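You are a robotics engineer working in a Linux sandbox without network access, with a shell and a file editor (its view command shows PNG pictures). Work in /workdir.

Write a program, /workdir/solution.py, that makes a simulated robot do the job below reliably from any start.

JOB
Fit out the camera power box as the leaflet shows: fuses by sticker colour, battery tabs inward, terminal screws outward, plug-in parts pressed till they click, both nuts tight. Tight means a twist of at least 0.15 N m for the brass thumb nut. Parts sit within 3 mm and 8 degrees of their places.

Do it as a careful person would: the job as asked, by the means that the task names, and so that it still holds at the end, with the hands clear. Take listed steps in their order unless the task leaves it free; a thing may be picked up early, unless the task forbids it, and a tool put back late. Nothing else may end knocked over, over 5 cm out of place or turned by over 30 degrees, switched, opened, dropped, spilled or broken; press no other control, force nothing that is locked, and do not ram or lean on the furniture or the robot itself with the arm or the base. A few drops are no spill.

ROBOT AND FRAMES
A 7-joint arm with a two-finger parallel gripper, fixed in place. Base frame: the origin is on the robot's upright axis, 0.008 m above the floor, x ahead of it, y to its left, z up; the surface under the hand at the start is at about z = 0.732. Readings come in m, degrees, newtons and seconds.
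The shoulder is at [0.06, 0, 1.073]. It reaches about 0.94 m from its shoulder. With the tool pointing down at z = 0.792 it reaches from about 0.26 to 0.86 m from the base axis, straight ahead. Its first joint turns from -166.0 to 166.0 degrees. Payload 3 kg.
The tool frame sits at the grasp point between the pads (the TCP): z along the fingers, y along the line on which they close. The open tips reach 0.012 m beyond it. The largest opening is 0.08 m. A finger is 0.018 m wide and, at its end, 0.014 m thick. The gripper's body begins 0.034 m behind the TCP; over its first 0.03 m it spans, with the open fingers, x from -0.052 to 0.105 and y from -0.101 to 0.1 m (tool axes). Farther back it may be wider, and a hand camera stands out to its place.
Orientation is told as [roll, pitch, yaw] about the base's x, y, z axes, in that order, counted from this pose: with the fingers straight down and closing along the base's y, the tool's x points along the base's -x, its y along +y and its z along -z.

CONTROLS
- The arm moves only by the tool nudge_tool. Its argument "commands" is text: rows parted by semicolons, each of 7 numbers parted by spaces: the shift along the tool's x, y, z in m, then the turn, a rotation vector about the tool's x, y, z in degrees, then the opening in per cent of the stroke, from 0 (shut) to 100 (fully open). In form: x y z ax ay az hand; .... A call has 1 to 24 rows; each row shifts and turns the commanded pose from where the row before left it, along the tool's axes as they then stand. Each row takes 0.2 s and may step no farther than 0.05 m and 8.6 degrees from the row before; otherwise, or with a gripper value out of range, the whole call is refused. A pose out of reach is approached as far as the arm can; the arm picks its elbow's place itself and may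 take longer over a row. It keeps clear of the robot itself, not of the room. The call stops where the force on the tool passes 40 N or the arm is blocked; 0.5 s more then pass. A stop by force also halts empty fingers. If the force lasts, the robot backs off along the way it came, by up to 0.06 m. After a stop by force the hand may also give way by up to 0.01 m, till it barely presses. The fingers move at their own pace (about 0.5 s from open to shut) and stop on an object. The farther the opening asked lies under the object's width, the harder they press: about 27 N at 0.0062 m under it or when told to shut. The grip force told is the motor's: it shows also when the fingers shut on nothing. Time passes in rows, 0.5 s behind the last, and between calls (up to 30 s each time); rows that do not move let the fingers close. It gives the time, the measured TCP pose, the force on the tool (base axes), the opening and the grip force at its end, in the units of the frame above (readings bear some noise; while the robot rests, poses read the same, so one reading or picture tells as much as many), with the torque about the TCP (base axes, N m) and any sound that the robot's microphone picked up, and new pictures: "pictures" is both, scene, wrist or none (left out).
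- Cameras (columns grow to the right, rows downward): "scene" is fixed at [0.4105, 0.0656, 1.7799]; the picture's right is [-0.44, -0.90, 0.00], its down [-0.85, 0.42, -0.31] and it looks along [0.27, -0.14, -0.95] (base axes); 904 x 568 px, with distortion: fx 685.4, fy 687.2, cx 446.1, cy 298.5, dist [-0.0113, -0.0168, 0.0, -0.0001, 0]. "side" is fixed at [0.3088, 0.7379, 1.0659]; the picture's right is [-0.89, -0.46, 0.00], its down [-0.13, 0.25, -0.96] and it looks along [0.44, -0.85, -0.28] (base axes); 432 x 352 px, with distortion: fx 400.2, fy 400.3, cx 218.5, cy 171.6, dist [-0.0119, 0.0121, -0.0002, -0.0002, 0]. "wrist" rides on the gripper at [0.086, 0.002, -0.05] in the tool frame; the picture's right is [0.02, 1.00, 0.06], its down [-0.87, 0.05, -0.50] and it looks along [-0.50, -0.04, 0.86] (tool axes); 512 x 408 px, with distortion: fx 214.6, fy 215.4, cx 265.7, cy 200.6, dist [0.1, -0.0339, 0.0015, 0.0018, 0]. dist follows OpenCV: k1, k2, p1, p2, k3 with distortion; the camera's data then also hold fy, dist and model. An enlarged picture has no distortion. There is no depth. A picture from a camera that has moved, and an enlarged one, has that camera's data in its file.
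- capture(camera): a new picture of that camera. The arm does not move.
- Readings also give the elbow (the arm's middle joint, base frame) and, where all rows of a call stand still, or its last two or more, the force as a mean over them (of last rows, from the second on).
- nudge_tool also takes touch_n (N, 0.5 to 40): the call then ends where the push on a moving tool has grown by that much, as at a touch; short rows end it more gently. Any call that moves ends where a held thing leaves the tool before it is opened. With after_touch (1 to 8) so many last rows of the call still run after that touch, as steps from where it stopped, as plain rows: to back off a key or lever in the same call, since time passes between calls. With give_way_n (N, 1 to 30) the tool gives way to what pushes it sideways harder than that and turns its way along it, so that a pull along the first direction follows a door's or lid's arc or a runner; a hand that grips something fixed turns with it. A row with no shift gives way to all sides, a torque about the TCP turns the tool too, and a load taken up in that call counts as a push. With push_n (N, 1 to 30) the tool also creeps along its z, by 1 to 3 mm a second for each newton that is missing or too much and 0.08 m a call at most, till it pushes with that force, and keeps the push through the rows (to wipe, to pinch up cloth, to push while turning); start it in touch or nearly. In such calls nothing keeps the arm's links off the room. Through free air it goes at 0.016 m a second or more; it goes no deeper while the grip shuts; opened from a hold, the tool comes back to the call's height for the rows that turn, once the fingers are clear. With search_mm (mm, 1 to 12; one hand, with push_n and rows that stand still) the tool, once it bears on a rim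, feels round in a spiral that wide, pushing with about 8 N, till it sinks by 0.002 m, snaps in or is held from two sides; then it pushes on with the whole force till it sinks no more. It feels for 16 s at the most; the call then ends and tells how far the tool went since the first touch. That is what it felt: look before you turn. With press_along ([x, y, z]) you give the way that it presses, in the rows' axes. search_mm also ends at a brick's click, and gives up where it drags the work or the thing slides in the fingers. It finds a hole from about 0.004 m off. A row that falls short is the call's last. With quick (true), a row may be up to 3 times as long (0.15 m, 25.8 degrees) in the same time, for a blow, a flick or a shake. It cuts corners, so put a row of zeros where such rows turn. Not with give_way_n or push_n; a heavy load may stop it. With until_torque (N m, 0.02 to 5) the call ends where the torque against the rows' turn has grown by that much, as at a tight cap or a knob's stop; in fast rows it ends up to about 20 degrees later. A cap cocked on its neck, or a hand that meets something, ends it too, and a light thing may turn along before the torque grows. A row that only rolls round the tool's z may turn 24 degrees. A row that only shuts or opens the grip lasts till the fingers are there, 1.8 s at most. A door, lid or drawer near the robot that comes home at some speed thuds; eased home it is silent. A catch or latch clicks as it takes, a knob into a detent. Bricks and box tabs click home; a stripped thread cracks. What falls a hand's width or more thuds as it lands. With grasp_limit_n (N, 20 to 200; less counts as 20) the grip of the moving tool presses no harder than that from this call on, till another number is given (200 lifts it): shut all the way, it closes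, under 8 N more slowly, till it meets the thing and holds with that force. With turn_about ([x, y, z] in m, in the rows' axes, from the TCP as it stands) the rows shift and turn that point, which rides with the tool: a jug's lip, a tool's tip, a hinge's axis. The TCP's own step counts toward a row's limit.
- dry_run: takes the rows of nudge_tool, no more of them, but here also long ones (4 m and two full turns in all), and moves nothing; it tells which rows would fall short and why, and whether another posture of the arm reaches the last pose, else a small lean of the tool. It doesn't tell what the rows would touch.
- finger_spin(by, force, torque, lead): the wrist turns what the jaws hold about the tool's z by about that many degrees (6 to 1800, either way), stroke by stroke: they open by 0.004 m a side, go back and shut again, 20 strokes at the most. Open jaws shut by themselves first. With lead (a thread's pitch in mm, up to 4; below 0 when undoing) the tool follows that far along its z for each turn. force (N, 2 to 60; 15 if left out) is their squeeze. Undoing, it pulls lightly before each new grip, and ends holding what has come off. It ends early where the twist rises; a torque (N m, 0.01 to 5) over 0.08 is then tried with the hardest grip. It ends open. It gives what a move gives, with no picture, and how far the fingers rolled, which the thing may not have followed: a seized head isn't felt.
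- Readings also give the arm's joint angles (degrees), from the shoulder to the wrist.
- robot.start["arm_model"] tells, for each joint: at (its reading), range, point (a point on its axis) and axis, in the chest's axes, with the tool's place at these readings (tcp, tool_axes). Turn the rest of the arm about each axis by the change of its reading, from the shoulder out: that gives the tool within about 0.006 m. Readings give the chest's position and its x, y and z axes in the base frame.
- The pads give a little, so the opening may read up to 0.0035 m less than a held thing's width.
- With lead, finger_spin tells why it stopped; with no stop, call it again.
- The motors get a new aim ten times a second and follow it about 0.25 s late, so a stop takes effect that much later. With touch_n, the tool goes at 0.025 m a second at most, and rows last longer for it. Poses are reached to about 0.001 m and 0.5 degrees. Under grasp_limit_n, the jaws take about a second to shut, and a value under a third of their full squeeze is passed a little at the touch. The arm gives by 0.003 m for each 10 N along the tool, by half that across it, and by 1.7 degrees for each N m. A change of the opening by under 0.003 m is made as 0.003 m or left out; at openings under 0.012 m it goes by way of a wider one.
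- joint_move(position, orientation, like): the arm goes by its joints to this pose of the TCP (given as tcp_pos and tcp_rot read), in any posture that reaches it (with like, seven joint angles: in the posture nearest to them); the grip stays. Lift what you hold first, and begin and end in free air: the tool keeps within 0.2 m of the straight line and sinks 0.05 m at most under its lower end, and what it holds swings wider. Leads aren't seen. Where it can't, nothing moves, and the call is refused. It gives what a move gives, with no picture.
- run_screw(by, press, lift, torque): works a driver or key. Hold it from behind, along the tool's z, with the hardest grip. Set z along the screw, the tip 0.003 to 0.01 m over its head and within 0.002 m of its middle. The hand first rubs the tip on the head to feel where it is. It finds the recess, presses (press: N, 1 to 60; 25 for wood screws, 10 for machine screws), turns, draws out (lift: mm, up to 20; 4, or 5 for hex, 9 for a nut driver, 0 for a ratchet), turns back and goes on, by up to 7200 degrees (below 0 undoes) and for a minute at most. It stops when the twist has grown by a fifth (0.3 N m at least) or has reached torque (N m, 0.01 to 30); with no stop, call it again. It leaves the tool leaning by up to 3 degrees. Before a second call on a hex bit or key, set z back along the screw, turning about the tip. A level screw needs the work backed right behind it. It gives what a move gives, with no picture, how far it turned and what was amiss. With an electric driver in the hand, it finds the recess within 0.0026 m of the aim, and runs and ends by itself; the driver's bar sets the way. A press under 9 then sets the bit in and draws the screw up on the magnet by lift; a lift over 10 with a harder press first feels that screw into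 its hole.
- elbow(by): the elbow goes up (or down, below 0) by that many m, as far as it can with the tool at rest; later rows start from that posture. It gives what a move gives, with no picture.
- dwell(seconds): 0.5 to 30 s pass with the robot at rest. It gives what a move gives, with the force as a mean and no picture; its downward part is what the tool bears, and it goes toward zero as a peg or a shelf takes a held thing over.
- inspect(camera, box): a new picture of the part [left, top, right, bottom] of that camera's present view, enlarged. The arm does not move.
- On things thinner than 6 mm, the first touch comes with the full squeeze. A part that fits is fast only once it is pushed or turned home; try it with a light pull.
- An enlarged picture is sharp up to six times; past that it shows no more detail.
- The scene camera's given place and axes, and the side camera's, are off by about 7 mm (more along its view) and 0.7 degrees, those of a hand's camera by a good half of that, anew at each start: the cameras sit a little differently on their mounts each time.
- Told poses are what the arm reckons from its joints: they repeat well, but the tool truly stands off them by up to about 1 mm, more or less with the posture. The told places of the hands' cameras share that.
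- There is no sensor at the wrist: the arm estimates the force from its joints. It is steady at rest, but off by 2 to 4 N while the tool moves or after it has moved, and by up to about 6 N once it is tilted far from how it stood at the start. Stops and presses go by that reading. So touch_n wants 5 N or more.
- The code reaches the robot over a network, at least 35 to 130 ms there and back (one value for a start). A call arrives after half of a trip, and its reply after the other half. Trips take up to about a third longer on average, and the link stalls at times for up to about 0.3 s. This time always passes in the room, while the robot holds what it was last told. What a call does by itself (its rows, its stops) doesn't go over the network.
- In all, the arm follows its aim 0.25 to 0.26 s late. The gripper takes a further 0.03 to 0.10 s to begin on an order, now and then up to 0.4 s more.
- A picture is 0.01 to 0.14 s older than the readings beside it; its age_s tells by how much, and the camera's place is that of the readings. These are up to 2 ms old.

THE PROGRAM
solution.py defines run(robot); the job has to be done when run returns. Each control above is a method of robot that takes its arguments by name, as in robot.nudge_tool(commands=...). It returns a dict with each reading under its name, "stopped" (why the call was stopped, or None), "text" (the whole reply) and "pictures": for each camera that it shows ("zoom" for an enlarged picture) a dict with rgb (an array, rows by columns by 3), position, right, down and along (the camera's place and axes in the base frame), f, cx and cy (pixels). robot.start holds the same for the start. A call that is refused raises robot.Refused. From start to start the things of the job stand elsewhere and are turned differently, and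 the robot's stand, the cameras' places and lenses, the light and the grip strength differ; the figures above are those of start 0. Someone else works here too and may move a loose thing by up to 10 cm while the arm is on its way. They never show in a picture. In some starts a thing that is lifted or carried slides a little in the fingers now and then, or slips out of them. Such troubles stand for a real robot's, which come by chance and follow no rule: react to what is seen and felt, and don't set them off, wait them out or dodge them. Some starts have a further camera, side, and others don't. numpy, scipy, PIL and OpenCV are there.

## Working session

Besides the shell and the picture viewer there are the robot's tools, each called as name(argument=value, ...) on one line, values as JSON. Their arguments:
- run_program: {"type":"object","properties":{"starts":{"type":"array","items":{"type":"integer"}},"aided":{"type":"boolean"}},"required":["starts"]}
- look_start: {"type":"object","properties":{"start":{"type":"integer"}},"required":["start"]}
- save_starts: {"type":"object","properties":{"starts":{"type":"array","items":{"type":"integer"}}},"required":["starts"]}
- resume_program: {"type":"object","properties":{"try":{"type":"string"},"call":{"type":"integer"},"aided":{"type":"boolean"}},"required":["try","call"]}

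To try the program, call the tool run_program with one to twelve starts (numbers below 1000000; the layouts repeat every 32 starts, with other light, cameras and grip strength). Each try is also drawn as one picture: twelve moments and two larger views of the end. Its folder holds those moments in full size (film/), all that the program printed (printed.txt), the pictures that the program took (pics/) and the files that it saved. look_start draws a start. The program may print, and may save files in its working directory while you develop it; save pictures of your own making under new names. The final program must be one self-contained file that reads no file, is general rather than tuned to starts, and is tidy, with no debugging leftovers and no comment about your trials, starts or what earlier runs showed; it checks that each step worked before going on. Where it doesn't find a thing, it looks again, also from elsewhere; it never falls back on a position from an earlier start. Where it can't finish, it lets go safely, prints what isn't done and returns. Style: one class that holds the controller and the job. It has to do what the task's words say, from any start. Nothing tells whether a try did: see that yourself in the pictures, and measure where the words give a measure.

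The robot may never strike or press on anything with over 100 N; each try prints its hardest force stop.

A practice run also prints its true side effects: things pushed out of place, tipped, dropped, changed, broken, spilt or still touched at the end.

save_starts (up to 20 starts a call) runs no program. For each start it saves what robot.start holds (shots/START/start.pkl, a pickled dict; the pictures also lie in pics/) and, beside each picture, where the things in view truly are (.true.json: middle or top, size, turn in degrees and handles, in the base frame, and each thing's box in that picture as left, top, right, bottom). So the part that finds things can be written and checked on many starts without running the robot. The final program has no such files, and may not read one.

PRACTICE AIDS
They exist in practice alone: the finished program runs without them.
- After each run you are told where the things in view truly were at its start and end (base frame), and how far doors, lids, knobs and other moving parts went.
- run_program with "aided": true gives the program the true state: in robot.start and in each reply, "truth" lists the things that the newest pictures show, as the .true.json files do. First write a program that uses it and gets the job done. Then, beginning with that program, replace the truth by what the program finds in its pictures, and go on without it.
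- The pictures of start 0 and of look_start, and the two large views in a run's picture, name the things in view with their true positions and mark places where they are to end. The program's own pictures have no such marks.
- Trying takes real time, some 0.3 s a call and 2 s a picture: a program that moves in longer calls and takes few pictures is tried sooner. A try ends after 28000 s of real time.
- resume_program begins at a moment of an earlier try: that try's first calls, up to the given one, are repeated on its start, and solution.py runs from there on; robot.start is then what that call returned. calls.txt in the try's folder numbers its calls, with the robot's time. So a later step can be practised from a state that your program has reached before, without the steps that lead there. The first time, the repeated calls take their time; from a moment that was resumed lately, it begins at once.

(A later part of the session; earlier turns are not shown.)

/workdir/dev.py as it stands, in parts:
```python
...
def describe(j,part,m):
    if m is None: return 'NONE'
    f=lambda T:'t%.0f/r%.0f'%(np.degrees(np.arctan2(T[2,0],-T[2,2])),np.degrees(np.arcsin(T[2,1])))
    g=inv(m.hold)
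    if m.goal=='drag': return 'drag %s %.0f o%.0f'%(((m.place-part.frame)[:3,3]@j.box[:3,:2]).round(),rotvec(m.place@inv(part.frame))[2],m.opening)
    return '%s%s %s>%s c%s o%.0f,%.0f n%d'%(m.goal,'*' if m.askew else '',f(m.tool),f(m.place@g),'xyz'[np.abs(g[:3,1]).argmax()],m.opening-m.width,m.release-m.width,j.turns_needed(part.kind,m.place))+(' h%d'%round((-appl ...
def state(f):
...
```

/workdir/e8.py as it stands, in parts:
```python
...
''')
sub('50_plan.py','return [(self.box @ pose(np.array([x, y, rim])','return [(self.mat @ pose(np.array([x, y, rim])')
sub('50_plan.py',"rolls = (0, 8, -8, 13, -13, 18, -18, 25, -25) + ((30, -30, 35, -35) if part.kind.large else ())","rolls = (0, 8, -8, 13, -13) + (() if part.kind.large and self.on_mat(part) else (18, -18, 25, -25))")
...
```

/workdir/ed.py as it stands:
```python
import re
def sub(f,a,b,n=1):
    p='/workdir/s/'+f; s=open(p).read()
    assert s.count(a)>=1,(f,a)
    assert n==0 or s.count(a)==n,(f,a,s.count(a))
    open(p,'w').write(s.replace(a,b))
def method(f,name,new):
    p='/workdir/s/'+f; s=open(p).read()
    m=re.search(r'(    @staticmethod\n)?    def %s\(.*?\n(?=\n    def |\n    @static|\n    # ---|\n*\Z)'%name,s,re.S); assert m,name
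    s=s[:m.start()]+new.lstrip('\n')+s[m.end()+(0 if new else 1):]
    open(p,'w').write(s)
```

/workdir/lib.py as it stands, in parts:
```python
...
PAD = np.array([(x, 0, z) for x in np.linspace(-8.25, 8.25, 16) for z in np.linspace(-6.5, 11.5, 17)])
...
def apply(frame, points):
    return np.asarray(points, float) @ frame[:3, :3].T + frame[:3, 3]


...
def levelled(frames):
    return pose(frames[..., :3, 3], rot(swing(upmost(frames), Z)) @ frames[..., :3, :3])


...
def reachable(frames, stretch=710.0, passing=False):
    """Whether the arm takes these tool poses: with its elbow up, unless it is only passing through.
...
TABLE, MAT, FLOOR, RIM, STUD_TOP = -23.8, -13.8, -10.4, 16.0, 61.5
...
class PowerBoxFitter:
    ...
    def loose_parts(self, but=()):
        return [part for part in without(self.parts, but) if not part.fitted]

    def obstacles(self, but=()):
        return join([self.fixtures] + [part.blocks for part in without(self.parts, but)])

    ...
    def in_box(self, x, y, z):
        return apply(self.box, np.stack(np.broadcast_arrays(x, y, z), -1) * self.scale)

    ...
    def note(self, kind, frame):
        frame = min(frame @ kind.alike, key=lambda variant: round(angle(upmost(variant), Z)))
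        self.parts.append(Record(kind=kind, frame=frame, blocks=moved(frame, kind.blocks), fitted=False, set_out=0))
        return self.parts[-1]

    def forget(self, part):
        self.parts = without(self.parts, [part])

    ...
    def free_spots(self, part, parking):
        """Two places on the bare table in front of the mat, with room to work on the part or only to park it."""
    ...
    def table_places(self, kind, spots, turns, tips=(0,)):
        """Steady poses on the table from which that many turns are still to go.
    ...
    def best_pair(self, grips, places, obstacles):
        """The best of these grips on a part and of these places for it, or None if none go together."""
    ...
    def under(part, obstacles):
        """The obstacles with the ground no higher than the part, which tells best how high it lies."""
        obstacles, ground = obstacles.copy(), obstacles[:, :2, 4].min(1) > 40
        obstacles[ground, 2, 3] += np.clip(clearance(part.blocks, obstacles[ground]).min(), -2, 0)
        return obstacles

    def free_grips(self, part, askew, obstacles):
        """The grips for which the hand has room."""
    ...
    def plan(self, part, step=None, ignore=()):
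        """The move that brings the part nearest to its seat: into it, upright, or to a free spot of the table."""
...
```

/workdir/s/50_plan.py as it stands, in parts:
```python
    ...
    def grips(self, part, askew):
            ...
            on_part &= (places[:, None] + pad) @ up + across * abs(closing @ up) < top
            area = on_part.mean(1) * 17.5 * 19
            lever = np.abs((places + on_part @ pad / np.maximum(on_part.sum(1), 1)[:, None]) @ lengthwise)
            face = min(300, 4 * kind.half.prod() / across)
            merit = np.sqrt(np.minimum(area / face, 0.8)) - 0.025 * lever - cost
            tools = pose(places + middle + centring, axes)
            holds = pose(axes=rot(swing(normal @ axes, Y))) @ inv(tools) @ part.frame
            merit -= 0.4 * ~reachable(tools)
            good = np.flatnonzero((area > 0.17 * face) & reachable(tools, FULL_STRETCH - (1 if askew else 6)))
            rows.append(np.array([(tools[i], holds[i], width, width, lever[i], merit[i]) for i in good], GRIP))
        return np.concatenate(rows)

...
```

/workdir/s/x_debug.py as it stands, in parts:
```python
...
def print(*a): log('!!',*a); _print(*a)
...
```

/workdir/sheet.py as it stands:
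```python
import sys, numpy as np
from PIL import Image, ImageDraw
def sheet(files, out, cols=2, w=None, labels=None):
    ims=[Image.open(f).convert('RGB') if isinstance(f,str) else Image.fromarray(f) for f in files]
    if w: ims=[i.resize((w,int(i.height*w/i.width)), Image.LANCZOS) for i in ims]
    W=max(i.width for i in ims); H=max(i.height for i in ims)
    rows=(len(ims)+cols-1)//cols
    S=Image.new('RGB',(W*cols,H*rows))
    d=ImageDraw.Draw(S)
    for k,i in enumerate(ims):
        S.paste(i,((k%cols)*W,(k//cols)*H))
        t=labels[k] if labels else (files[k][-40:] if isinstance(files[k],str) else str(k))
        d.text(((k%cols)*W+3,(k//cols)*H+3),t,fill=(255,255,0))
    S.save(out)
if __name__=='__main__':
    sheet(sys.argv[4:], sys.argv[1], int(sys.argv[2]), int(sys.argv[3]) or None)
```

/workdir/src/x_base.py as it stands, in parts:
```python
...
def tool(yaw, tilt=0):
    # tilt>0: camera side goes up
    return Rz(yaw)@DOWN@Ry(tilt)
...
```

View /workdir/runs/048_start51/film.png

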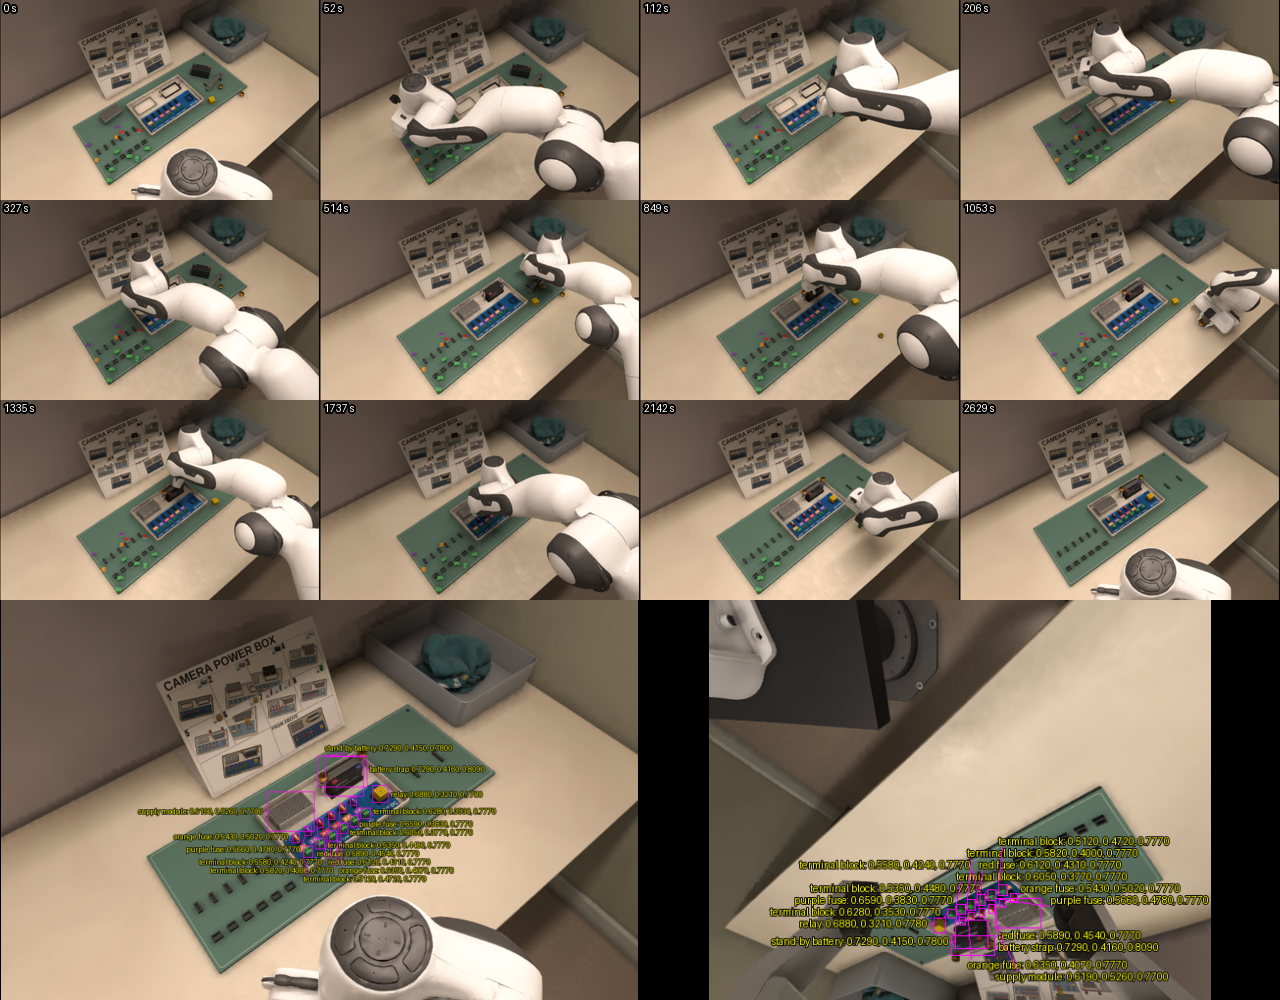

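```bash
cd /workdir && awk '$1>=300 && $1<=560' runs/048_start51/log.txt | grep -v BOX | cut -c1-170; echo; awk '$1>=237 && $1<=320' runs/048_start49/log.txt | cut -c1-170; echo; awk '$1>=685 && $1<=760' runs/048_start66/log.txt | cut -c1-170; awk '$1>=127 && $1<=165' runs/048_start49/log.txt | cut -c1-170
```

```text
302   feel_in True calls 6 [-0.4  0.7  2.5] [-0.5 -0.5  0.9]
310   study [112.  96.  48.] strap 0.69 up [-0.0, 0.0, 1.0] moved [-0.  -0.  -2.6] 0
310   DONE strap [-0.4  0.6 -0. ] 0.3
319   study [335. -43.  -4.] nut 0.76 up [-0.0, -0.0, 1.0] moved [-0.   0.4  0.5] 8
319 MOVE nut [335. -43.  -4.] seat t-0/r0>t0/r0 cx o8,8 [51. 95. 60.] t=553
328   feel_in True calls 3 [-0.5 -0.1 -0.2] [-1.1 -0.6  0.1]
329     spin 900 ['900.0'] []
330     spin 900 ['900.0'] []
336   study [51. 95. 60.] nut 0.67 up [0.0, -0.0, 1.0] moved [-0.3 -0.2  0.1] 2
336   DONE nut [-0.3 -0.2  0.1] 2.0
347   study [ 384. -134.  -14.] nut 0.69 up [0.0, 0.0, 1.0] moved [ 0.2  0.2 -0.1] 0
347 MOVE nut [ 384. -133.  -14.] seat t0/r0>t-0/r0 cx o8,8 [173.  95.  60.] t=713
353     >> stopped in row 12: the held thing left the tool; the commanded pose is now the measured one
353 !! Trying again: the nut slipped out of the fingers
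357 search
363   study [277. -28.  -8.] nut 0.59 up [-0.0, -0.0, -1.0]
374 search end, missing []
382   study [277. -28.  -9.] nut 0.59 up [-0.0, -0.0, -1.0] moved [-0.   0.1 -0.3] 1
382 MOVE nut [277. -28. -10.] table t52/r-0>t-38/r0 cy o8,8 [ 240. -240.  -12.] t=770
396   study [ 240. -240.  -13.] nut 0.48 up [-1.0, 0.0, -0.0] moved [0.2 0.7 0.6] 1
396 MOVE nut [ 240. -239.  -12.] table t55/r0>t-35/r0 cy o8,8 [ 240. -240.  -13.] t=804
409   study [ 239. -239.  -15.] nut 0.74 up [0.0, 0.0, 1.0] moved [-0.3  0.3  1.1] 3
409 MOVE nut [ 239. -239.  -14.] seat t0/r-0>t-0/r-0 cx o8,8 [173.  95.  60.] t=833
415     >> stopped in row 7: the held thing left the tool; the commanded pose is now the measured one
415 !! Trying again: the nut slipped out of the fingers
419 search
427   study [ 189. -273.  -16.] nut 0.59 up [-0.02, -0.01, -1.0]
436 search end, missing []
444   study [ 191. -273.  -19.] nut 0.62 up [0.0, 0.0, -1.0] moved [-0.2  0.1  0.1] 14
444 MOVE nut [ 191. -273.  -19.] table t52/r-0>t-38/r-0 cx o8,8 [ 240. -240.  -12.] t=890
448   gap 0.0 for 23.4 short [-0.1  0.1 -0. ] [-0.8 -0.3 -0.3]
448 !! Trying again: the fingers did not take the nut
453 search
459   study [ 191. -273.  -19.] nut 0.00 
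463   study [ 198. -299.  -16.] nut 0.58 up [-0.0, 0.0, -1.0]
475 search end, missing []
483   study [ 200. -299.  -19.] nut 0.61 up [0.0, -0.0, -1.0] moved [0.  0.  0.3] 1
483 MOVE nut [ 200. -299.  -19.] table t52/r0>t-38/r-0 cx o8,8 [ 240. -240.  -12.] t=948
487   gap 0.0 for 23.4 short [-0.2  0.3  0.3] [1.5 0.  1.4]
487 !! Trying again: the fingers did not take the nut
492 search
508 search end, missing []
516   study [ 200. -299.  -19.] nut 0.63 up [-0.0, 0.0, -1.0] moved [ 3.3 -9.6  0.1] 8
516 MOVE nut [ 203. -309.  -19.] table t52/r-0>t-38/r0 cy o8,8 [ 240. -240.  -12.] t=1000
530   study [ 241. -240.  -13.] nut 0.55 up [0.0, -1.0, -0.0] moved [ 0.5 -0.2  0.2] 1
530 MOVE nut [ 242. -240.  -12.] table t55/r-0>t-35/r-0 cx o8,8 [ 240. -240.  -13.] t=1032
543   study [ 240. -240.  -15.] nut 0.69 up [-0.0, -0.0, 1.0] moved [-0.7  0.8  0.5] 13
543 MOVE nut [ 240. -239.  -14.] seat t0/r0>t0/r0 cx o8,8 [173.  95.  60.] t=1062
553   feel_in True calls 5 [ 0.1 -0.3 -0.1] [-2.3 -2.6  2. ]
554     spin 900 ['900.0'] []
555     spin 900 ['900.0'] []

237   BOX [-0.01, -0.12] 0.03 0.83
241   study [ 322. -102.   -3.] nut 0.72 up [0.0, -0.0, 1.0] moved [-0.2  0.   0.4] 12
241 MOVE nut [ 322. -102.   -3.] seat t-0/r0>t-0/r-0 cx o8,8 [51. 95. 60.] t=363
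269   feel_in False calls 23 [1.7 1.4 6. ] [ 0.4  0.3 -1.2]
269 !! Trying again: the nut did not go in
277   BOX [-0.04, -0.13] 0.06 0.82
277 search
291 search end, missing []
295   BOX [-0.06, 0.06] -0.01 0.82
301   study [ 443. -145.  -13.] nut 0.80 up [0.0, 0.0, 1.0] moved [0.1 0.2 0.1] 0
301 MOVE nut [ 443. -144.  -13.] seat t0/r0>t0/r0 cx o8,8 [51. 95. 60.] t=454
310   feel_in True calls 4 [-0.2 -0.3  1.3] [-0.2  0.4 -0.3]
311     spin 900 ['900.0'] []
313     spin 900 ['900.0'] []
317   study [51. 95. 60.] nut 0.68 up [-0.01, 0.01, 1.0] moved [-0.6 -0.1  2.6] 1
320     spin 700 ['700.0'] []

685   BOX [-0.23, -0.12] -0.0 0.79
685 !! Trying again: no way was found to take the purple fuse
689   BOX [-0.02, 0.09] -0.0 0.78
689 search
704 search end, missing []
708   BOX [-0.02, 0.11] 0.03 0.79
712   study [-331. -239.  -21.] purple fuse 0.72 up [0.0, 1.0, -0.0] moved [ 0.2 -0.2 -0. ] 0
712 MOVE purple fuse [-331. -239.  -21.] table t0/r0>t0/r0 cx o8,8 [-330. -240.  -21.] t=1660
725   study [-330. -240.  -21.] purple fuse 0.74 up [-0.0, 1.0, 0.03] moved [ 0.1  0.4 -0.8] 1
725 MOVE purple fuse [-330. -240.  -22.] holder t49/r-0>t-32/r-0 cx o8,8 [-308.   23.    0.] t=1687
740   feel_in True calls 10 [-0.5  0.2  0.8] [ 0.2 -0.2  5.8]
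746   study [-309.   23.    1.] purple fuse 0.71 up [0.0, 0.0, 1.0] moved [ 1.3 -0.3 -1. ] 8
746 MOVE purple fuse [-308.   23.    0.] seat t0/r0>t0/r0 cy o8,8 [85. 22. 16.] t=1723
758     >> the tool went since the first touch: [0.0001, -0.0001, -0.0059]
758     >> heard: snap
758     >> stopped in row 4: it sank and bears again, or is held from two sides; the commanded pose is now the measured one
758   plug_in True True calls 7 [ 0.1  0.1 -0.3] [2.2 0.7 0.4]
127   study [-238.  130.    0.] supply 0.70 up [-0.0, 0.0, 1.0] moved [ 0.1  0.  -0.1] 0
127 MOVE supply [-238.  130.    0.] seat t0/r0>t-0/r-0 cy o8,5 [-48.  95.   4.] t=185
131     >> stopped in row 2: the force on the tool passed its limit at 40 N (the readings are from after the stop); the commanded pose is now the measured one
132   gap 57.0 for 48.1 short [-0.1 -0.  16.4] [ 0.3 -0.9 -0.4]
132 !! Trying again: the fingers did not get round the supply
137   BOX [0.13, 0.25] 0.05 0.81
137 search
143   study [-238.  130.    0.] supply 0.69 up [-0.0, 0.0, 1.0] moved [-54.1  16.5   0.5] 0
155 search end, missing []
159   BOX [0.03, -0.14] -0.03 0.81
163   study [-294.  147.    1.] supply 0.68 up [-0.0, 0.0, 1.0] moved [-0.   0.4 -0.1] 0
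163 MOVE supply [-294.  147.    1.] seat t-0/r-0>t0/r-0 cy o8,5 [-48.  95.   4.] t=231
```

```bash
cd /workdir && grep -h -A2 "MOVE nut" runs/0[234]*/log.txt | grep -v -E "^--" | awk '/MOVE nut/{m=$0; getline; if (m ~ /table/) print substr(m,index(m,"table"),24), "=>", substr($0,1,110)}' | sort | cut -c1-150
```

```text
table t-0/r0>t-0/r-0 cx  => 542   study [ 240. -240.  -13.] nut 0.76 up [-0.0, 0.0, 1.0] moved [ 0.3  0.2 -0.9] 14
table t-0/r0>t-0/r0 cx o => 498   study [ 240. -239.  -14.] nut 0.77 up [0.0, -0.0, 1.0] moved [-0.2  0.1  0.2] 15
table t-0/r0>t0/r0 cx o8 => 785   study [ 240. -239.  -14.] nut 0.68 up [0.0, -0.0, 1.0] moved [ 0.6  0.4 -0.6] 14
table t-0/r0>t0/r0 cy o8 => 347     >> stopped in row 4: the held thing left the tool; the commanded pose is now the measured one
table t-16/r-0>t52/r-0 c => 363   study [ 330. -240.  -10.] nut 0.61 up [0.0, 0.0, 1.0] moved [-10.5  24.1  -2.8] 112
table t-36/r0>t54/r0 cx  => 371     >> stopped in row 8: the held thing left the tool; the commanded pose is now the measured one
table t-8/r-0>t-8/r-0 cx => 376   study [ 360. -240.  -14.] nut 0.81 up [0.0, -0.0, 1.0] moved [-0.1 -0.1  0.1] 0
table t-8/r-0>t-8/r-0 cx => 451   gap 31.5 for 23.6 short [ 0.5 -1.1  5.4] [-0.5 -0.6  0.2]
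table t-8/r0>t-8/r-0 cx  => 257   study [ 300. -240.  -14.] nut 0.76 up [0.0, -0.0, 1.0] moved [0.  0.  0.5] 1
table t0/r-0>t0/r0 cx o8 => 450   study [ 240. -240.  -14.] nut 0.76 up [-0.0, -0.0, 1.0] moved [-0.3  0.4 -0.4] 13
table t0/r0>t-0/r-0 cx o => 594   study [ 240. -240.  -14.] nut 0.73 up [0.0, -0.0, 1.0] moved [0.1 0.1 0.1] 15
table t0/r0>t-0/r-0 cx o => 688   study [ 240. -240.  -14.] nut 0.74 up [0.0, -0.0, 1.0] moved [0.3 0.1 0. ] 14
table t0/r0>t-0/r-0 cx o => 734   study [ 240. -240.  -14.] nut 0.74 up [0.0, -0.0, 1.0] moved [-0.8  0.2  0.1] 1
table t0/r0>t0/r-0 cx o8 => 644   study [ 240. -239.  -14.] nut 0.77 up [-0.0, -0.0, 1.0] moved [ 0.3 -0.1  0. ] 15
table t0/r0>t0/r-0 cy o8 => 396     >> stopped in row 11: the held thing left the tool; the commanded pose is now the measured one
table t0/r0>t0/r0 cx o8, => 384   study [ 300. -240.  -13.] nut 0.60 up [-1.0, 0.0, 0.0] moved [-0.1  0.7 -0.3] 1
table t14/r-0>t8/r0 cx o => 422   gap 31.7 for 23.6 short [-0.2  0.3 17.7] [-1.2  0.6  1.9]
table t52/r-0>t-38/r-0 c => 448   gap 0.0 for 23.4 short [-0.1  0.1 -0. ] [-0.8 -0.3 -0.3]
table t52/r-0>t-38/r0 cy => 396   study [ 240. -240.  -13.] nut 0.48 up [-1.0, 0.0, -0.0] moved [0.2 0.7 0.6] 1
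table t52/r-0>t-38/r0 cy => 530   study [ 241. -240.  -13.] nut 0.55 up [0.0, -1.0, -0.0] moved [ 0.5 -0.2  0.2] 1
table t52/r0>t-38/r-0 cx => 487   gap 0.0 for 23.4 short [-0.2  0.3  0.3] [1.5 0.  1.4]
table t55/r-0>t-35/r-0 c => 497   study [ 270. -180.  -13.] nut 0.81 up [-0.0, 0.0, 1.0] moved [ 0.2  0.  -0.7] 0
table t55/r-0>t-35/r-0 c => 543   study [ 240. -240.  -15.] nut 0.69 up [-0.0, -0.0, 1.0] moved [-0.7  0.8  0.5] 13
table t55/r0>t-35/r-0 cy => 400   study [ 300. -239.  -13.] nut 0.75 up [0.0, 0.0, 1.0] moved [ 0.5 -1.2  0.5] 8
table t55/r0>t-35/r0 cy  => 409   study [ 239. -239.  -15.] nut 0.74 up [0.0, 0.0, 1.0] moved [-0.3  0.3  1.1] 3
table t8/r0>t8/r-0 cx o5 => 484   study [ 270. -179.  -12.] nut 0.52 up [0.0, -1.0, -0.0] moved [-0.2 -0.2  0.2] 1
```

```bash
cd /workdir && ls runs/048_start51/04*.pkl; cat > e3.py <<'E'
from dev import *
for f in ['0374','0436','0475','0508']:
    j,D=state('runs/048_start51/%s_state.pkl'%f)
    p=[p for p in j.loose_parts() if p.kind.name=='nut'][0]; st=[s for s in j.steps if not s.done][0]
    m=j.plan(p,st); print(describe(j,p,m),'lever',m.lever,'merit',m.merit)
    P=apply(m.tool,PAD)-p.frame[:3,3]; l=np.cross(Z,m.tool[:3,1]); u,z=P@l,P[:,2]
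    for c in (-6,-3,0,3,6): 
        s=(abs(u-c)<.8)&(abs(z)<4.9); print('   ',c,z[s].min(initial=9).round(1),z[s].max(initial=-9).round(1))
    g=j.free_grips(p,False,j.under(p,j.obstacles([p])))
    for lv in (1.5,4,7,10):
        mv=j.best_pair(g[g['lever']<lv],j.table_places(p.kind,j.free_spots(p,False),1),j.obstacles([p])); print('  lever<',lv,mv and mv.merit)
E
python e3.py
```

```text
runs/048_start51/0427_study.pkl
runs/048_start51/0436_state.pkl
runs/048_start51/0444_study.pkl
runs/048_start51/0448_short.pkl
runs/048_start51/0459_study.pkl
runs/048_start51/0463_study.pkl
runs/048_start51/0475_state.pkl
runs/048_start51/0483_study.pkl
runs/048_start51/0487_short.pkl
table t-16/r0>t52/r0 cy o8,8 n1 lever 0.12236104692211926 merit 1.2809239293770922
    -6 1.5 3.9
    -3 0.6 4.4
    0 -0.3 4.6
    3 -1.2 4.8
    6 -1.9 4.2
  lever< 1.5 None
  lever< 4 None
  lever< 7 None
  lever< 10 None
table t52/r1>t-38/r-0 cx o8,8 n1 lever 7.208994896225642 merit 0.7542482923437093
    -6 -0.9 4.7
    -3 2.6 4.3
    0 9.0 -9.0
    3 9.0 -9.0
    6 9.0 -9.0
  lever< 1.5 None
  lever< 4 None
  lever< 7 1.1125141450644644
  lever< 10 1.234340389357151
table t52/r-0>t-38/r0 cy o8,8 n1 lever 7.208994896225592 merit 0.7334591517488931
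    -6 -0.9 4.6
    -3 2.6 4.3
    0 9.0 -9.0
    3 9.0 -9.0
    6 9.0 -9.0
  lever< 1.5 None
  lever< 4 None
  lever< 7 1.141571021534265
  lever< 10 1.2075643898632835
table t52/r0>t-38/r-0 cx o8,8 n1 lever 7.2089948962256 merit 0.7334591517488873
    -6 -0.9 4.6
    -3 2.6 4.3
    0 9.0 -9.0
    3 9.0 -9.0
    6 9.0 -9.0
  lever< 1.5 None
  lever< 4 None
  lever< 7 1.1417892283801017
  lever< 10 1.20734618301744
```

```bash
cd /workdir && python - <<'E'
from ed import *
sub('50_plan.py',"""            good = np.flatnonzero((area > 0.17 * face) & reachable(""","""            firm = (area > 0.17 * face) & (lever < (3.5 if kind.shape == 'nut' else np.inf))
            good = np.flatnonzero(firm & reachable(""")
E
cat > e3.py <<'E'
from dev import *
for f in ['0374','0436']:
    j,D=state('runs/048_start51/%s_state.pkl'%f)
    p=[p for p in j.loose_parts() if p.kind.name=='nut'][0]; st=[s for s in j.steps if not s.done][0]
    for i in range(3):
        m=j.plan(p,st); print(describe(j,p,m),'lever',m.lever,'merit',m.merit,m.place[2,:3])
        P=apply(m.tool,PAD)-p.frame[:3,3]; l=np.cross(Z,m.tool[:3,1]); u,z=P@l,P[:,2]
        print([(c,float(z[s].min(initial=9).round(1)),float(z[s].max(initial=-9).round(1))) for c in (-6,-3,0,3,6) for s in [(abs(u-c)<.8)&(abs(z)<4.9)]])
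        j.forget(p); L=levelled(m.place); L[2,3]=j.in_box(0,0,TABLE)[2]-(p.kind.hull@L[2,:3]).min(); p=j.note(p.kind,L)
E
python e3.py; cat m1.py; python m1.py 12 nut:table nut:left nut:box
```

```text
table t-16/r0>t52/r0 cy o8,8 n1 lever 0.12236104692211926 merit 1.2809239293770922 [-0.93  0.   -0.37]
[(-6, 1.5, 3.9), (-3, 0.6, 4.4), (0, -0.3, 4.6), (3, -1.2, 4.8), (6, -1.9, 4.2)]
table t55/r-0>t-35/r-0 cy o8,8 n0 lever 0.9185701121731829 merit 1.1061162165662073 [0. 0. 1.]
[(-6, -4.7, 4.9), (-3, -4.2, 4.7), (0, -2.1, 4.3), (3, 1.5, 4.8), (6, 9.0, -9.0)]
seat t0/r0>t0/r0 cx o8,8 n0 lever 2.365326560803579e-33 merit 1.614427190999916 [0. 0. 1.]
[(-6, -3.6, 4.2), (-3, -3.6, 4.2), (0, -3.6, 4.2), (3, -3.6, 4.2), (6, -3.6, 4.2)]
table t-16/r1>t52/r0 cx o8,8 n1 lever 0.1223610469221194 merit 1.2598181517067868 [-0.    0.93 -0.37]
[(-6, 1.5, 4.0), (-3, 0.6, 4.5), (0, -0.3, 4.6), (3, -1.3, 4.7), (6, -1.9, 4.9)]
table t55/r0>t-35/r-0 cx o8,8 n0 lever 0.9185701121731854 merit 1.1061162165662013 [0. 0. 1.]
[(-6, -4.7, 4.9), (-3, -4.2, 4.7), (0, -2.1, 4.3), (3, 1.5, 4.8), (6, 9.0, -9.0)]
seat t0/r0>t0/r0 cx o8,8 n0 lever 2.995899722016192e-32 merit 1.614427190999916 [0. 0. 1.]
[(-6, -3.6, 4.2), (-3, -3.6, 4.2), (0, -3.6, 4.2), (3, -3.6, 4.2), (6, -3.6, 4.2)]
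from dev import *
# Monte Carlo: drop a part at random, settle it, and run the planner to the seat
def settle(j,kind,xy,rng,obs):
    F=pose(j.in_box(*xy,90),Rotation.random(random_state=rng.integers(1e9)).as_matrix())
    if rng.random()<.6: F=levelled(F)
    near=obs[clearance(obs,moved(pose(j.in_box(*xy,0)),block(0,0,1,1,-50,100)),150.)<30+kind.half.max()*1.5]
    gap=lambda Fs:clearance(moved(Fs,kind.blocks),near,1.).min(1)
    Fs=shifted(F,-np.arange(0,130,.3)[:,None]*Z); F=Fs[np.argmax(gap(Fs)<0)-1]
    for it in range(60):
        s=(1.5 if it<45 else .4)*rng.random((150,1)); k=50/kind.half.max()
        Fs=pose(F[:3,3]+rng.normal(size=(150,3))*s*(.6,.6,1)-Z*s*.3,rot(rng.normal(size=(150,3))*s*k)@F[:3,:3])
        z=np.where(gap(Fs)>0,Fs[:,2,3]+.15*norm((Fs-F)[:,:2,3]),1e9)
        if z.min()<F[2,3]: F=Fs[z.argmin()]
    return flat(F,kind) if angle(upmost(F),Z)<4 else F
def flat(F,kind):
    G=levelled(F)
    if kind.shape=='fuse' and abs(F[2,1])>.3: G=pose(F[:3,3],rot(swing(F[:3,1]*np.sign(F[2,1]),Z))@F[:3,:3])
    return shifted(G,Z*(apply(F,kind.hull)[:,2].min()-apply(G,kind.hull)[:,2].min()))
def trial(seed,shape,where):
    rng=np.random.default_rng(seed); fs=[f for f in sorted(glob.glob('runs/021_*/*_end.pkl'))]
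    j,D=state(fs[seed%len(fs)]); j.parts=[]
    i=rng.choice([i for i,s in enumerate(j.steps) if s.kind.shape==shape]); st=j.steps[i]; kind=st.kind
    for k,s in enumerate(j.steps):
        s.done=k<i
        if s.done: j.note(s.kind,s.seat).fitted=True
    sx,sy,_=apply(inv(j.box),st.seat[:3,3])/j.scale
    xy={'table':(rng.uniform(-400,450),rng.uniform(-260,-70)),'left':(rng.uniform(-400,-125),rng.uniform(-100,80)),'box':(sx+rng.normal()*15,rng.uniform(-50,sy+10))}[where]
    p=j.note(kind,settle(j,kind,xy,rng,j.obstacles())); out=[]
    head='%d %s up%s'%(seed,(apply(inv(j.box),p.frame[:3,3])/j.scale).round(),p.frame[2,:3].round(1))
    for n in range(9):
        m=j.plan(p,st); out.append(describe(j,p,m))
        if m is None or m.goal=='seat': break
        j.forget(p); p=j.note(kind,flat(m.place,kind) if m.goal=='table' or m.goal=='drag' and len(m.path)>5 else m.place)
    return bool(m and m.goal=='seat'),head,out,j,p,st
if __name__=='__main__':
    for a in sys.argv[2:]:
        shape,where=a.split(':'); R=[]; t=time.time()
        for seed in range(int(sys.argv[1])):
            ok,head,out,*_=trial(seed,shape,where); R.append((ok,len(out),sum('drag' in o for o in out),sum('*' in o for o in out)))
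            if not ok and sum(not r[0] for r in R)<9: print('  ',head,out[:2],len(out))
        print(a,np.mean(R,0),'%.0fs'%(time.time()-t),flush=True)
nut:table [1.   2.67 0.08 0.  ] 18s
nut:left [1.   2.58 0.   0.  ] 18s
   0 [178.  52.   0.] up[ 0.5 -0.  -0.8] ['NONE'] 1
   4 [177.  72.   1.] up[-1.  0.  0.] ['NONE'] 1
   10 [176.  58.   1.] up[-0.  -0.7  0.7] ['NONE'] 1
nut:box [0.75 2.58 0.08 0.08] 30s
```

```bash
cd /workdir && cat s/30_parts.py s/40_search.py
```

```text
    # -------------------------------------------------------------------------- seeing the parts

    def colour_mask(self, view, colour):
        if not hasattr(view, 'masks'):
            logs = np.log(cv2.GaussianBlur(view.rgb.astype(np.float32), (0, 0), 1) + 8) - self.cast
            red, blue, light = logs[..., 0] - logs[..., 1], logs[..., 2] - logs[..., 1], logs.mean(-1)
            around = cv2.morphologyEx(light, cv2.MORPH_CLOSE, np.ones((17, 17), np.uint8))
            is_red = (red > 0.35 + 0.4 * np.abs(blue)) & (blue < 0.4 * red)
            is_green = (red + blue < -0.58) & (red < -0.3) & (blue < -0.18)
            is_blue, is_grey = (blue > 0.2) & (red < 0), (np.abs(red) < 0.2) & (np.abs(blue) < 0.25)
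            view.masks = {
                'red': is_red, 'grey': is_grey, 'green': is_green, 'not green': ~is_green,
                'amber': (blue < -0.3) & (red > -0.1) & ~is_red,
                'purple': (blue > 0.25) & (red > 0.08) & (blue > 0.6 * red),
                'black': is_grey | (light < np.percentile(light[::4, ::4], 70) - 0.3),
                'by red': ndimage.maximum_filter(is_red, 23), 'by blue': ndimage.maximum_filter(is_blue, 23),
                'ink': light < around - 0.25,
            }
        return view.masks[colour]

    def unexplained(self, view, colour, margin=0.5, also=()):
        """Where the colour shows apart from the known parts and these further blocks."""
        known = [part.blocks for part in self.parts if part.kind.colour == colour or part.kind.shape == 'battery']
        mask = self.colour_mask(view, colour) & ~silhouette(view, join([*known, *also]), margin)
        return cv2.morphologyEx(mask.astype(np.uint8), cv2.MORPH_OPEN, np.ones((3, 3)))

    def spots_seen(self, views, frame, spots, colour, covers):
        """For each spot that faces a camera, whether it has this colour."""
        seen = []
        for view in views:
            points, eye = apply(frame, spots[:, 0]), view.eye[:3, 3]
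            pixels = project(view, points)
            shown = (angle(spots[:, 1] @ frame[:3, :3].T, eye - points) < 77) & in_picture(view, pixels)
            shown &= ~hidden(points, eye, join([covers, view.fingers]))
            seen += list(sample(self.colour_mask(view, colour), pixels[shown]))
        return np.array(seen, float)

    def rate(self, views, kind, frames, around):
        """How well each pose of the part agrees with the pictures in edges, colour and marks."""
        solid = kind.blocks.copy()
        solid[0, :2, 4] *= 0.72 if kind.shape == 'nut' else 1
        covers = [join([around, moved(frame, solid)]) for frame in frames]
        scores = edge_support(views, frames, kind.edges, covers)
        if kind.large:
            crosswise = kind.edges[np.abs(kind.edges[:, 1, 0]) < 0.9]
            scores = np.minimum(scores, 1.45 * edge_support(views, frames, crosswise, covers))
        for i, frame in enumerate(frames):
            if scores[i] > 0.25:
                spots = kind.spots
                if kind.colour == 'grey' or kind.shape == 'nut':
                    spots = spots[spots[:, 1] @ frame[2, :3] > 0.55]
                coloured = self.spots_seen(views, frame, spots, kind.colour, covers[i])
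                scores[i] *= min(1, 1.25 * (1 + coloured.sum()) / (1 + len(coloured)))
                marks = np.concatenate([[0.5]] + [self.spots_seen(views, frame, spot, colour, covers[i])
                                                  for colour, spot in kind.marks])
                scores[i] *= 0.75 + 0.5 * marks.mean()
            else:
                scores[i] = 0
        return scores * (0.7 if kind.shape in ('battery', 'supply') else 1)

    def guesses_by_colour(self, views, kind, point):
        """Poses of all attitudes where the part's colour lies thickest in every view."""
        steps = np.arange(-18, 19, 2.0)
        heights = np.arange(self.in_box(0, 0, TABLE)[2] + 2, point[2] + 35, 2)
        grid = np.stack(np.meshgrid(point[0] + steps, point[1] + steps, heights), -1).reshape(-1, 3)
        depth = 1
        for view in views:
            mask = self.unexplained(view, kind.colour)
            cv2.fillPoly(mask, [c for c in cv2.findContours(mask, cv2.RETR_LIST, cv2.CHAIN_APPROX_SIMPLE)[0]
                                if cv2.contourArea(c) < 2500], 1)
            depth = depth * sample(cv2.distanceTransform(np.pad(mask[1:-1, 1:-1], 1), cv2.DIST_L2, 3), project(view, grid))
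        places, least = [], max(4, 0.3 * depth.max())
        while len(places) < 4 and depth.max() > least:
            places.append(grid[depth.argmax()])
            depth[norm(grid - places[-1]) < 9] = 0
        faces = rot([(0, 0, 0)] if len(kind.turns) == 24 else [(0, 0, 0), (90, 0, 0), (0, 90, 0)])
        leans = rot([(0, 0, 0), (35, 0, 0), (-35, 0, 0), (0, 35, 0), (0, -35, 0)])
        yaws = spins(20)[:5 if len(kind.turns) == 24 else 10]
        axes = (yaws[:, None, None] @ leans[:, None] @ faces).reshape(-1, 3, 3)
        return pose(np.reshape(places, (-1, 1, 3)), axes).reshape(-1, 4, 4)

    def guesses_by_lines(self, views, kind):
        """Poses, upright or on its side, in which a straight line in a picture is a long top edge of the part."""
        guesses = []
        for view in views:
            lines = [cv2.createLineSegmentDetector().detect(channel)[0] for channel in cv2.split(view.rgb)[:2]]
            lines = np.concatenate([np.zeros((0, 1, 4))] + [found for found in lines if found is not None])
            for level, roll in ((TABLE, 0), (MAT + 3, 0), (RIM - 10, 0), (MAT - 3, 90)):
                length, width, height = np.abs(rot(X * roll) @ kind.half)
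                ends = on_level(view, lines.reshape(-1, 2, 2), self.in_box(0, 0, level)[2] + 2 * height)
                share = norm(ends[:, 1] - ends[:, 0]) / (2 * length)
                for start, end in ends[(share > 0.45) & (share < 1.15)]:
                    frame = pose((start + end) / 2, rot(Z * bearing(end - start)))
                    spare = length - norm(end - start) / 2
                    guesses += [frame @ pose((x, side * width, -height), rot(X * roll))
                                for side in (-1, 1) for x in ((-spare, spare) if spare > 4 else (0,))]
        guesses = np.reshape(guesses, (-1, 4, 4))
        inner = inner_points(kind, guesses)
        share = np.mean([sample(self.colour_mask(view, kind.colour), project(view, inner)) for view in views], (0, 2))
        guesses = guesses[share > 0.6]
        return guesses[np.abs(clearance(moved(guesses, kind.blocks), self.obstacles(), 15.0)[:, 0]) < 12]

    @staticmethod
    def at_rest(kind, frames, around):
        """Whether the part would lie on something in these poses without sinking into it."""
        bodies, is_stud = moved(frames, kind.blocks), around[:, :2, 4].max(1) < 4
        sunk = -clearance(bodies, around[~is_stud]).min(1)
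        return (clearance(bodies, around).min(1) < 1.8) & (sunk < (5 if kind.shape == 'nut' else 2))

    def locate(self, views, kind, point, hints=()):
        """The part's best pose near a point, and its score."""
        seats = [step.seat for step in self.steps if step.kind.shape == kind.shape and not step.done]
        seats += [place for place, merit in self.holder_places(kind) if not merit]
        hints = [*hints, *(seat for seat in seats if norm(seat[:3, 3] - point) < (100 if kind.large else 25))]
        guesses = self.guesses_by_lines(views, kind) if kind.large else self.guesses_by_colour(views, kind, point)
        if not len(guesses) + len(hints):
            return None, 0
        frames = refine(views, np.array([*guesses, *hints]), kind.core, (30, 20, 12))
        near = norm((frames[:, :3, 3] - point)[:, :2]) < (100 if kind.large else 22)
        frames = frames[np.argsort(-edge_support(views, frames, kind.core) * near)[:min(80, max(1, near.sum()))]]
        frames = refine(views, frames, kind.core, (10, 6, 4))
        nudges = pose(np.vstack([np.zeros(3)] + [np.eye(3) * length for length in (-6, -3, -1.2, 1.2, 3, 6)]))
        for _ in range(2):
            frames = best_distinct(frames, edge_support(views, frames, kind.core), 4)
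            frames = np.concatenate([frames, (levelled(frames)[:, None] @ nudges).reshape(-1, 4, 4), frames[0] @ nudges])
            frames = refine(views, frames, kind.core, (10, 6, 4, 3))
        frames = best_distinct(frames, edge_support(views, frames, kind.core), 4 if len(kind.turns) > 4 else 10)
        frames = np.array([*(frames[:, None] @ kind.turns).reshape(-1, 4, 4), *hints])
        frames = np.concatenate([refine(views, frames, kind.edges, (7, 4, 3)),
                                 refine(views, levelled(frames), kind.edges, (7, 4, 3), np.eye(6)[:, [0, 1, 2, 5]])])
        around = self.obstacles()
        frames = frames[self.at_rest(kind, frames, around)]
        if not len(frames):
            return None, 0
        around = around[clearance(around, moved(frames, kind.blocks[:1])[:, 0], 60.0) < 60]
        scores = self.rate(views, kind, frames, around)
        scores *= np.where(angle(upmost(frames), Z) < 0.2, 1, 0.88 if kind.large else 0.97)
        return frames[scores.argmax()], scores.max()

    # -------------------------------------------------------------------------- keeping track of the parts

    def note(self, kind, frame):
        frame = min(frame @ kind.alike, key=lambda variant: round(angle(upmost(variant), Z)))
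        self.parts.append(Record(kind=kind, frame=frame, blocks=moved(frame, kind.blocks), fitted=False, set_out=0))
        return self.parts[-1]

    def forget(self, part):
        self.parts = without(self.parts, [part])

    def missing(self):
        wanted = Counter(step.kind.name for step in self.steps) - Counter(part.kind.name for part in self.parts)
        return [self.kinds[name] for name in wanted]

    def study(self, point, kinds, attempt=0, hints=()):
        """Look closely at a place and note the part of one of these kinds that lies there, if any."""
        size = max(kind.half.max() for kind in kinds)
        distance, width = (165, 110) if size < 12.5 else (165, 140) if size < 30 else (200, 220)
        views = self.look_at(point, distance, width, attempt=attempt)
        fits = [(*self.locate(views, kind, point, hints), kind) for kind in kinds if views]
        frame, score, kind = max(fits, key=lambda fit: fit[1], default=(None, 0, None))
        expected = score > 0 and any(norm((frame - hint)[:3, 3]) < 3 for hint in hints)
        return self.note(kind, frame) if score > (0.44 if expected or attempt > 1 else 0.5) else None

    def in_work_area(self, points):
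        x, y, z = apply(inv(self.box), points).T / self.scale
        at_leaflet, in_bin = (y > 215) & (x > -200) & (x < 290), (x > 490) & (y > 10)
        return (np.abs(x) < 680) & (y > -400) & (y < 330) & (z < 100) & ~at_leaflet & ~in_bin

    def surface_behind(self, view, point):
        """Where the line of sight through a point comes to rest on something."""
        points = np.array([on_level(view, project(view, point), height)
                           for height in self.in_box(0, 0, np.arange(108, TABLE + 4, -4))[:, 2]])
        return points[max(0, np.sum(~hidden(points - 4 * Z, view.eye[:3, 3], self.obstacles())) - 1)]

    def outlines(self, view, kind, least):
        """The likeliest places of a large part in a wide picture; it stands out from the mat by its lack of colour."""
        frames = self.guesses_by_lines([view], kind)
        frames = frames[self.in_work_area(frames[:, :3, 3])]
        if not len(frames):
            return []
        frames = refine([view], frames, kind.core, (8, 5, 3, 2), np.eye(6)[:, [0, 1, 5]])
        mat, box = (silhouette(view, self.on_site(b)) for b in (block(*MAT_AREA, MAT, MAT), block(*BOX_AREA, MAT, RIM)))
        share = sample(mat & ~box & self.colour_mask(view, 'grey'), project(view, inner_points(kind, frames))).mean(1)
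        scores = edge_support([view], frames, kind.edges, tolerance=2.5) * (1 + 2 * np.minimum(share, 0.6))
        places = []
        while len(places) < 2 and scores.max() > least:
            places.append(frames[scores.argmax(), :3, 3])
            scores[norm(frames[:, :3, 3] - places[-1]) < 50] = 0
        return places

    def traces(self, view, attempt):
        """Places in a wide picture where missing parts may lie, each with the kinds that it may be."""
        large = [kind for kind in self.missing() if kind.large]
        for kind in large[::-1]:
            yield from ((point, large) for point in self.outlines(view, kind, 0.35 if attempt else 0.7))
        printed = {'green': [block(x, y, width, depth, 0, top) for x, y, width, depth, top in SOCKETS['terminal']]}
        for x, kind in zip(COLUMNS, self.stickers):
            printed.setdefault(kind.colour, []).append(block(x, 0, *STICKER, -1, 0))
        for colour in ('amber', 'green', 'purple', 'red'):
            kinds = [kind for kind in self.missing() if kind.colour == colour]
            mask = self.unexplained(view, colour, 2, [self.on_site(join(printed.get(colour, [])))])
            for blob in blobs(view, mask, self.box[2, 3] - 8) if kinds else ():
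                ends = [np.append((blob.centre[:2] + end) / 2, blob.centre[2]) for end in blob.hull]
                for point in [blob.centre] + (ends if blob.sides[1] > 50 else []):
                    point = self.surface_behind(view, point)
                    if 40 < blob.area < 4000 and self.in_work_area(point):
                        yield point, kinds

    def has_gone(self, view, part):
        """Whether a picture shows that the part is no longer where it was."""
        covers = self.obstacles()
        seen = self.spots_seen([view], part.frame, part.kind.spots, part.kind.colour, self.obstacles([part]))
        if len(seen) < 4 or not in_picture(view, project(view, corners(part.blocks))).all():
            return False
        return seen.mean() < 0.25 or part.kind.large and edge_support([view], part.frame[None], part.kind.edges, [covers]) < 0.3

    def search(self, near):
        """Sweep the work area, starting near a point, till all parts are accounted for."""
        for attempt, spots in enumerate((SURVEY, SURVEY + OUTSKIRTS, SURVEY)):
            tried = []
            for spot in sorted((self.in_box(x, y, MAT) for x, y in spots), key=lambda spot: norm(spot - near)):
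                if attempt and not self.missing():
                    return
                for view in self.look_at(spot, 320, 520, (0,), attempt):
                    for part in [part for part in self.loose_parts() if self.has_gone(view, part)]:
                        self.forget(part)
                        self.study(part.frame[:3, 3], [part.kind], 0, [part.frame])
                    while self.follow_trace(view, tried, attempt):
                        pass

    def follow_trace(self, view, tried, attempt):
        """Study the next place that the picture points to; returns whether there was one."""
        for point, kinds in self.traces(view, attempt):
            group, radius = ('large', 35) if kinds[0].large else (kinds[0].colour, 10)
            if not any(group == other and norm(point - place) < radius for place, other in tried):
                if not self.study(point, kinds, attempt):
                    tried.append((point, group))
                return True
        return False

    def look_again(self, part, attempts=(0, 1)):
        """The part as it lies now."""
        self.forget(part)
        for attempt in attempts:
            found = self.study(part.frame[:3, 3], [part.kind], attempt, [part.frame])
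            if found:
                found.set_out = part.set_out
                return found
        raise RuntimeError(f'the {part.kind.name} is no longer where it was')
```

```bash
cd /workdir && sed -n '/view.points = /,$p' s/00_head.py; sed -n 60,108p s/05_kit.py; cat mk; awk 'length>120' s/[0-9]*.py | wc -l; python -m pyflakes lib.py 2>&1 | head
```

```text
    view.points = np.column_stack([columns[keep], rows[keep]]) + normals * offset[:, None]
    view.points, normals = np.vstack([view.points, (-1e4, -1e4)]), np.vstack([normals, (1, 0)])
    view.tree = cKDTree(edge_keys(view.points, normals, 14))


def match_edges(view, frames, edges):
    """Pair a model's edges, in each of several poses, with the nearest edges in the picture."""
    if not hasattr(view, 'tree'):
        find_edges(view)
    local = inv(view.eye) @ frames
    point, along, first, second = np.einsum('hij,nkj->khni', local[:, :3, :3], edges, optimize=True)
    point = point + local[:, None, :3, 3]
    facing = [np.sum(normal * unit(point), -1) < -0.03 for normal in (first, second)]
    size = np.maximum(point[..., 2], 1) / view.f
    pixels = point[..., :2] / size[..., None] + view.centre
    across = np.cross(point, along)
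    across /= np.maximum(norm(across[..., :2]), 1e-9)[..., None]
    sharp = angle(edges[:, 2], edges[:, 3]) > 45
    shown = np.where(sharp, facing[0] | facing[1], facing[0] ^ facing[1]) & in_picture(view, pixels)
    distance, nearest = np.zeros(shown.shape), np.zeros(shown.shape, int)
    distance[shown], nearest[shown] = view.tree.query(edge_keys(pixels[shown], across[shown], 14), eps=0.3)
    target = view.points[nearest]
    weight = shown * np.where(facing[0] & facing[1], 0.4, 1.0) * norm(np.cross(unit(point), along))
    return Record(weight=weight, target=target, normal=across[..., :2], across=across @ view.eye[:3, :3].T,
                  error=np.sum((target - pixels) * across[..., :2], -1) * size, distance=distance, size=size)

RAILS = [(x, 7.0, 9.0, 46.0, -5.8) for x in (286, 376)]

# The middles of the wide pictures that cover the mat and the table round it.
SURVEY = ((310, 80), (300, -90), (30, 30), (30, -170), (-260, -120), (-260, 90))
OUTSKIRTS = ((-480, 60), (-460, -200), (-150, -280), (220, -280), (500, -180))

# Where to try a part that does not go in at once, along its own x and y.
TRIALS = ((0, 0), (0, 1.2), (0, -1.2), (1.2, 0), (-1.2, 0), (1, 1), (-1, -1), (1, -1), (-1, 1), (0, 2.4), (0, -2.4))
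NUT_TORQUE = 0.2

GRIP = np.dtype([('tool', float, (4, 4)), ('hold', float, (4, 4)), ('width', float), ('opening', float),
                 ('lever', float), ('merit', float)])
FLIPS = rot([(0, 0, 0), (0, 0, 180), (180, 0, 0), (0, 180, 0)])
CUBE_TURNS = Rotation.create_group('O').as_matrix()


def without(parts, others):
    return [part for part in parts if all(part is not other for other in others)]


def part_kind(name, colour, scale, blocks, alike, turns=FLIPS, marks=(), edges=None, details=()):
    """A part, upright about the middle of its first block.

    turns leave that block as it is, alike leave the whole part as it is, and marks (colour, point,
    normal) tell the turns apart.
    """
    blocks = join(blocks)
    spacing = blocks[0, :, 4].max() / 3.5
    core = block_edges(blocks[:1], 1.7 * spacing) if edges is None else edges
    hull = corners(blocks) if edges is None else np.concatenate([edges, *details])[:, 0]
    edges = np.concatenate([block_edges(blocks, 0.7 * spacing) if edges is None else edges, *details])
    half = blocks[0, :, 4] * (0.5 if name == 'nut' else 0.75)
    spots = np.array([(corner * np.where(axis, blocks[0, :, 4], half), corner * axis)
                      for corner in CORNERS for axis in np.eye(3)])
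    sizes = np.array([[scale], [1], [1], [1]])
    return Record(name=name, shape=name.split()[-1], colour=colour, blocks=scaled(blocks, scale), alike=pose(axes=alike),
                  turns=pose(axes=turns), core=core * sizes, edges=edges * sizes, spots=spots * sizes[:2],
                  marks=[(mark[0], np.array([mark[1:]], float) * sizes[:2]) for mark in marks],
                  hull=hull * scale, half=blocks[0, :, 4] * scale, large=blocks[0, 0, 4] > 30)


def kit(scale):
    fuse = [block(0, 0, 17.9, 3.8, -6.25, 6.25), block(0, 0, 18.9, 4.8, 4.65, 6.25),
            block(-4.6, 0, 4.9, 0.7, -12.45, -6.25), block(4.6, 0, 4.9, 0.7, -12.45, -6.25)]
    holes = [outline_edges(circle(x, 0, 3.6, 8), 4 * s, 9, s * Z) for x in (-61, 61) for s in (-1, 1)]
    ends = [line_edges(np.array([72, -9, 4]), np.array([72, 9, 4]), (X, Z), 4) @ turn for turn in FLIPS]
    nut_rims = [outline_edges(circle(0, 0, 12), 5 * s, 9, s * Z) for s in (-1, 1)] + [flank_edges(12, -5, 5, 16)]
    nut_details = [outline_edges(circle(0, 0, radius, 12), z, 9, np.sign(z) * Z)
                   for radius, z in ((3.3, 5), (3.3, -10.5), (7, -10.5))] + [flank_edges(7, -10.5, -5, 12)]
#!/bin/bash
cd /workdir
if [ "$1" = final ]; then cat s/[0-9]*.py > solution.py; else cat s/[0-8]*.py s/x_debug.py $@ > solution.py; fi
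python -c "import ast;ast.parse(open('solution.py').read())" && wc -l solution.py
26
python3.13: No module named pyflakes
```

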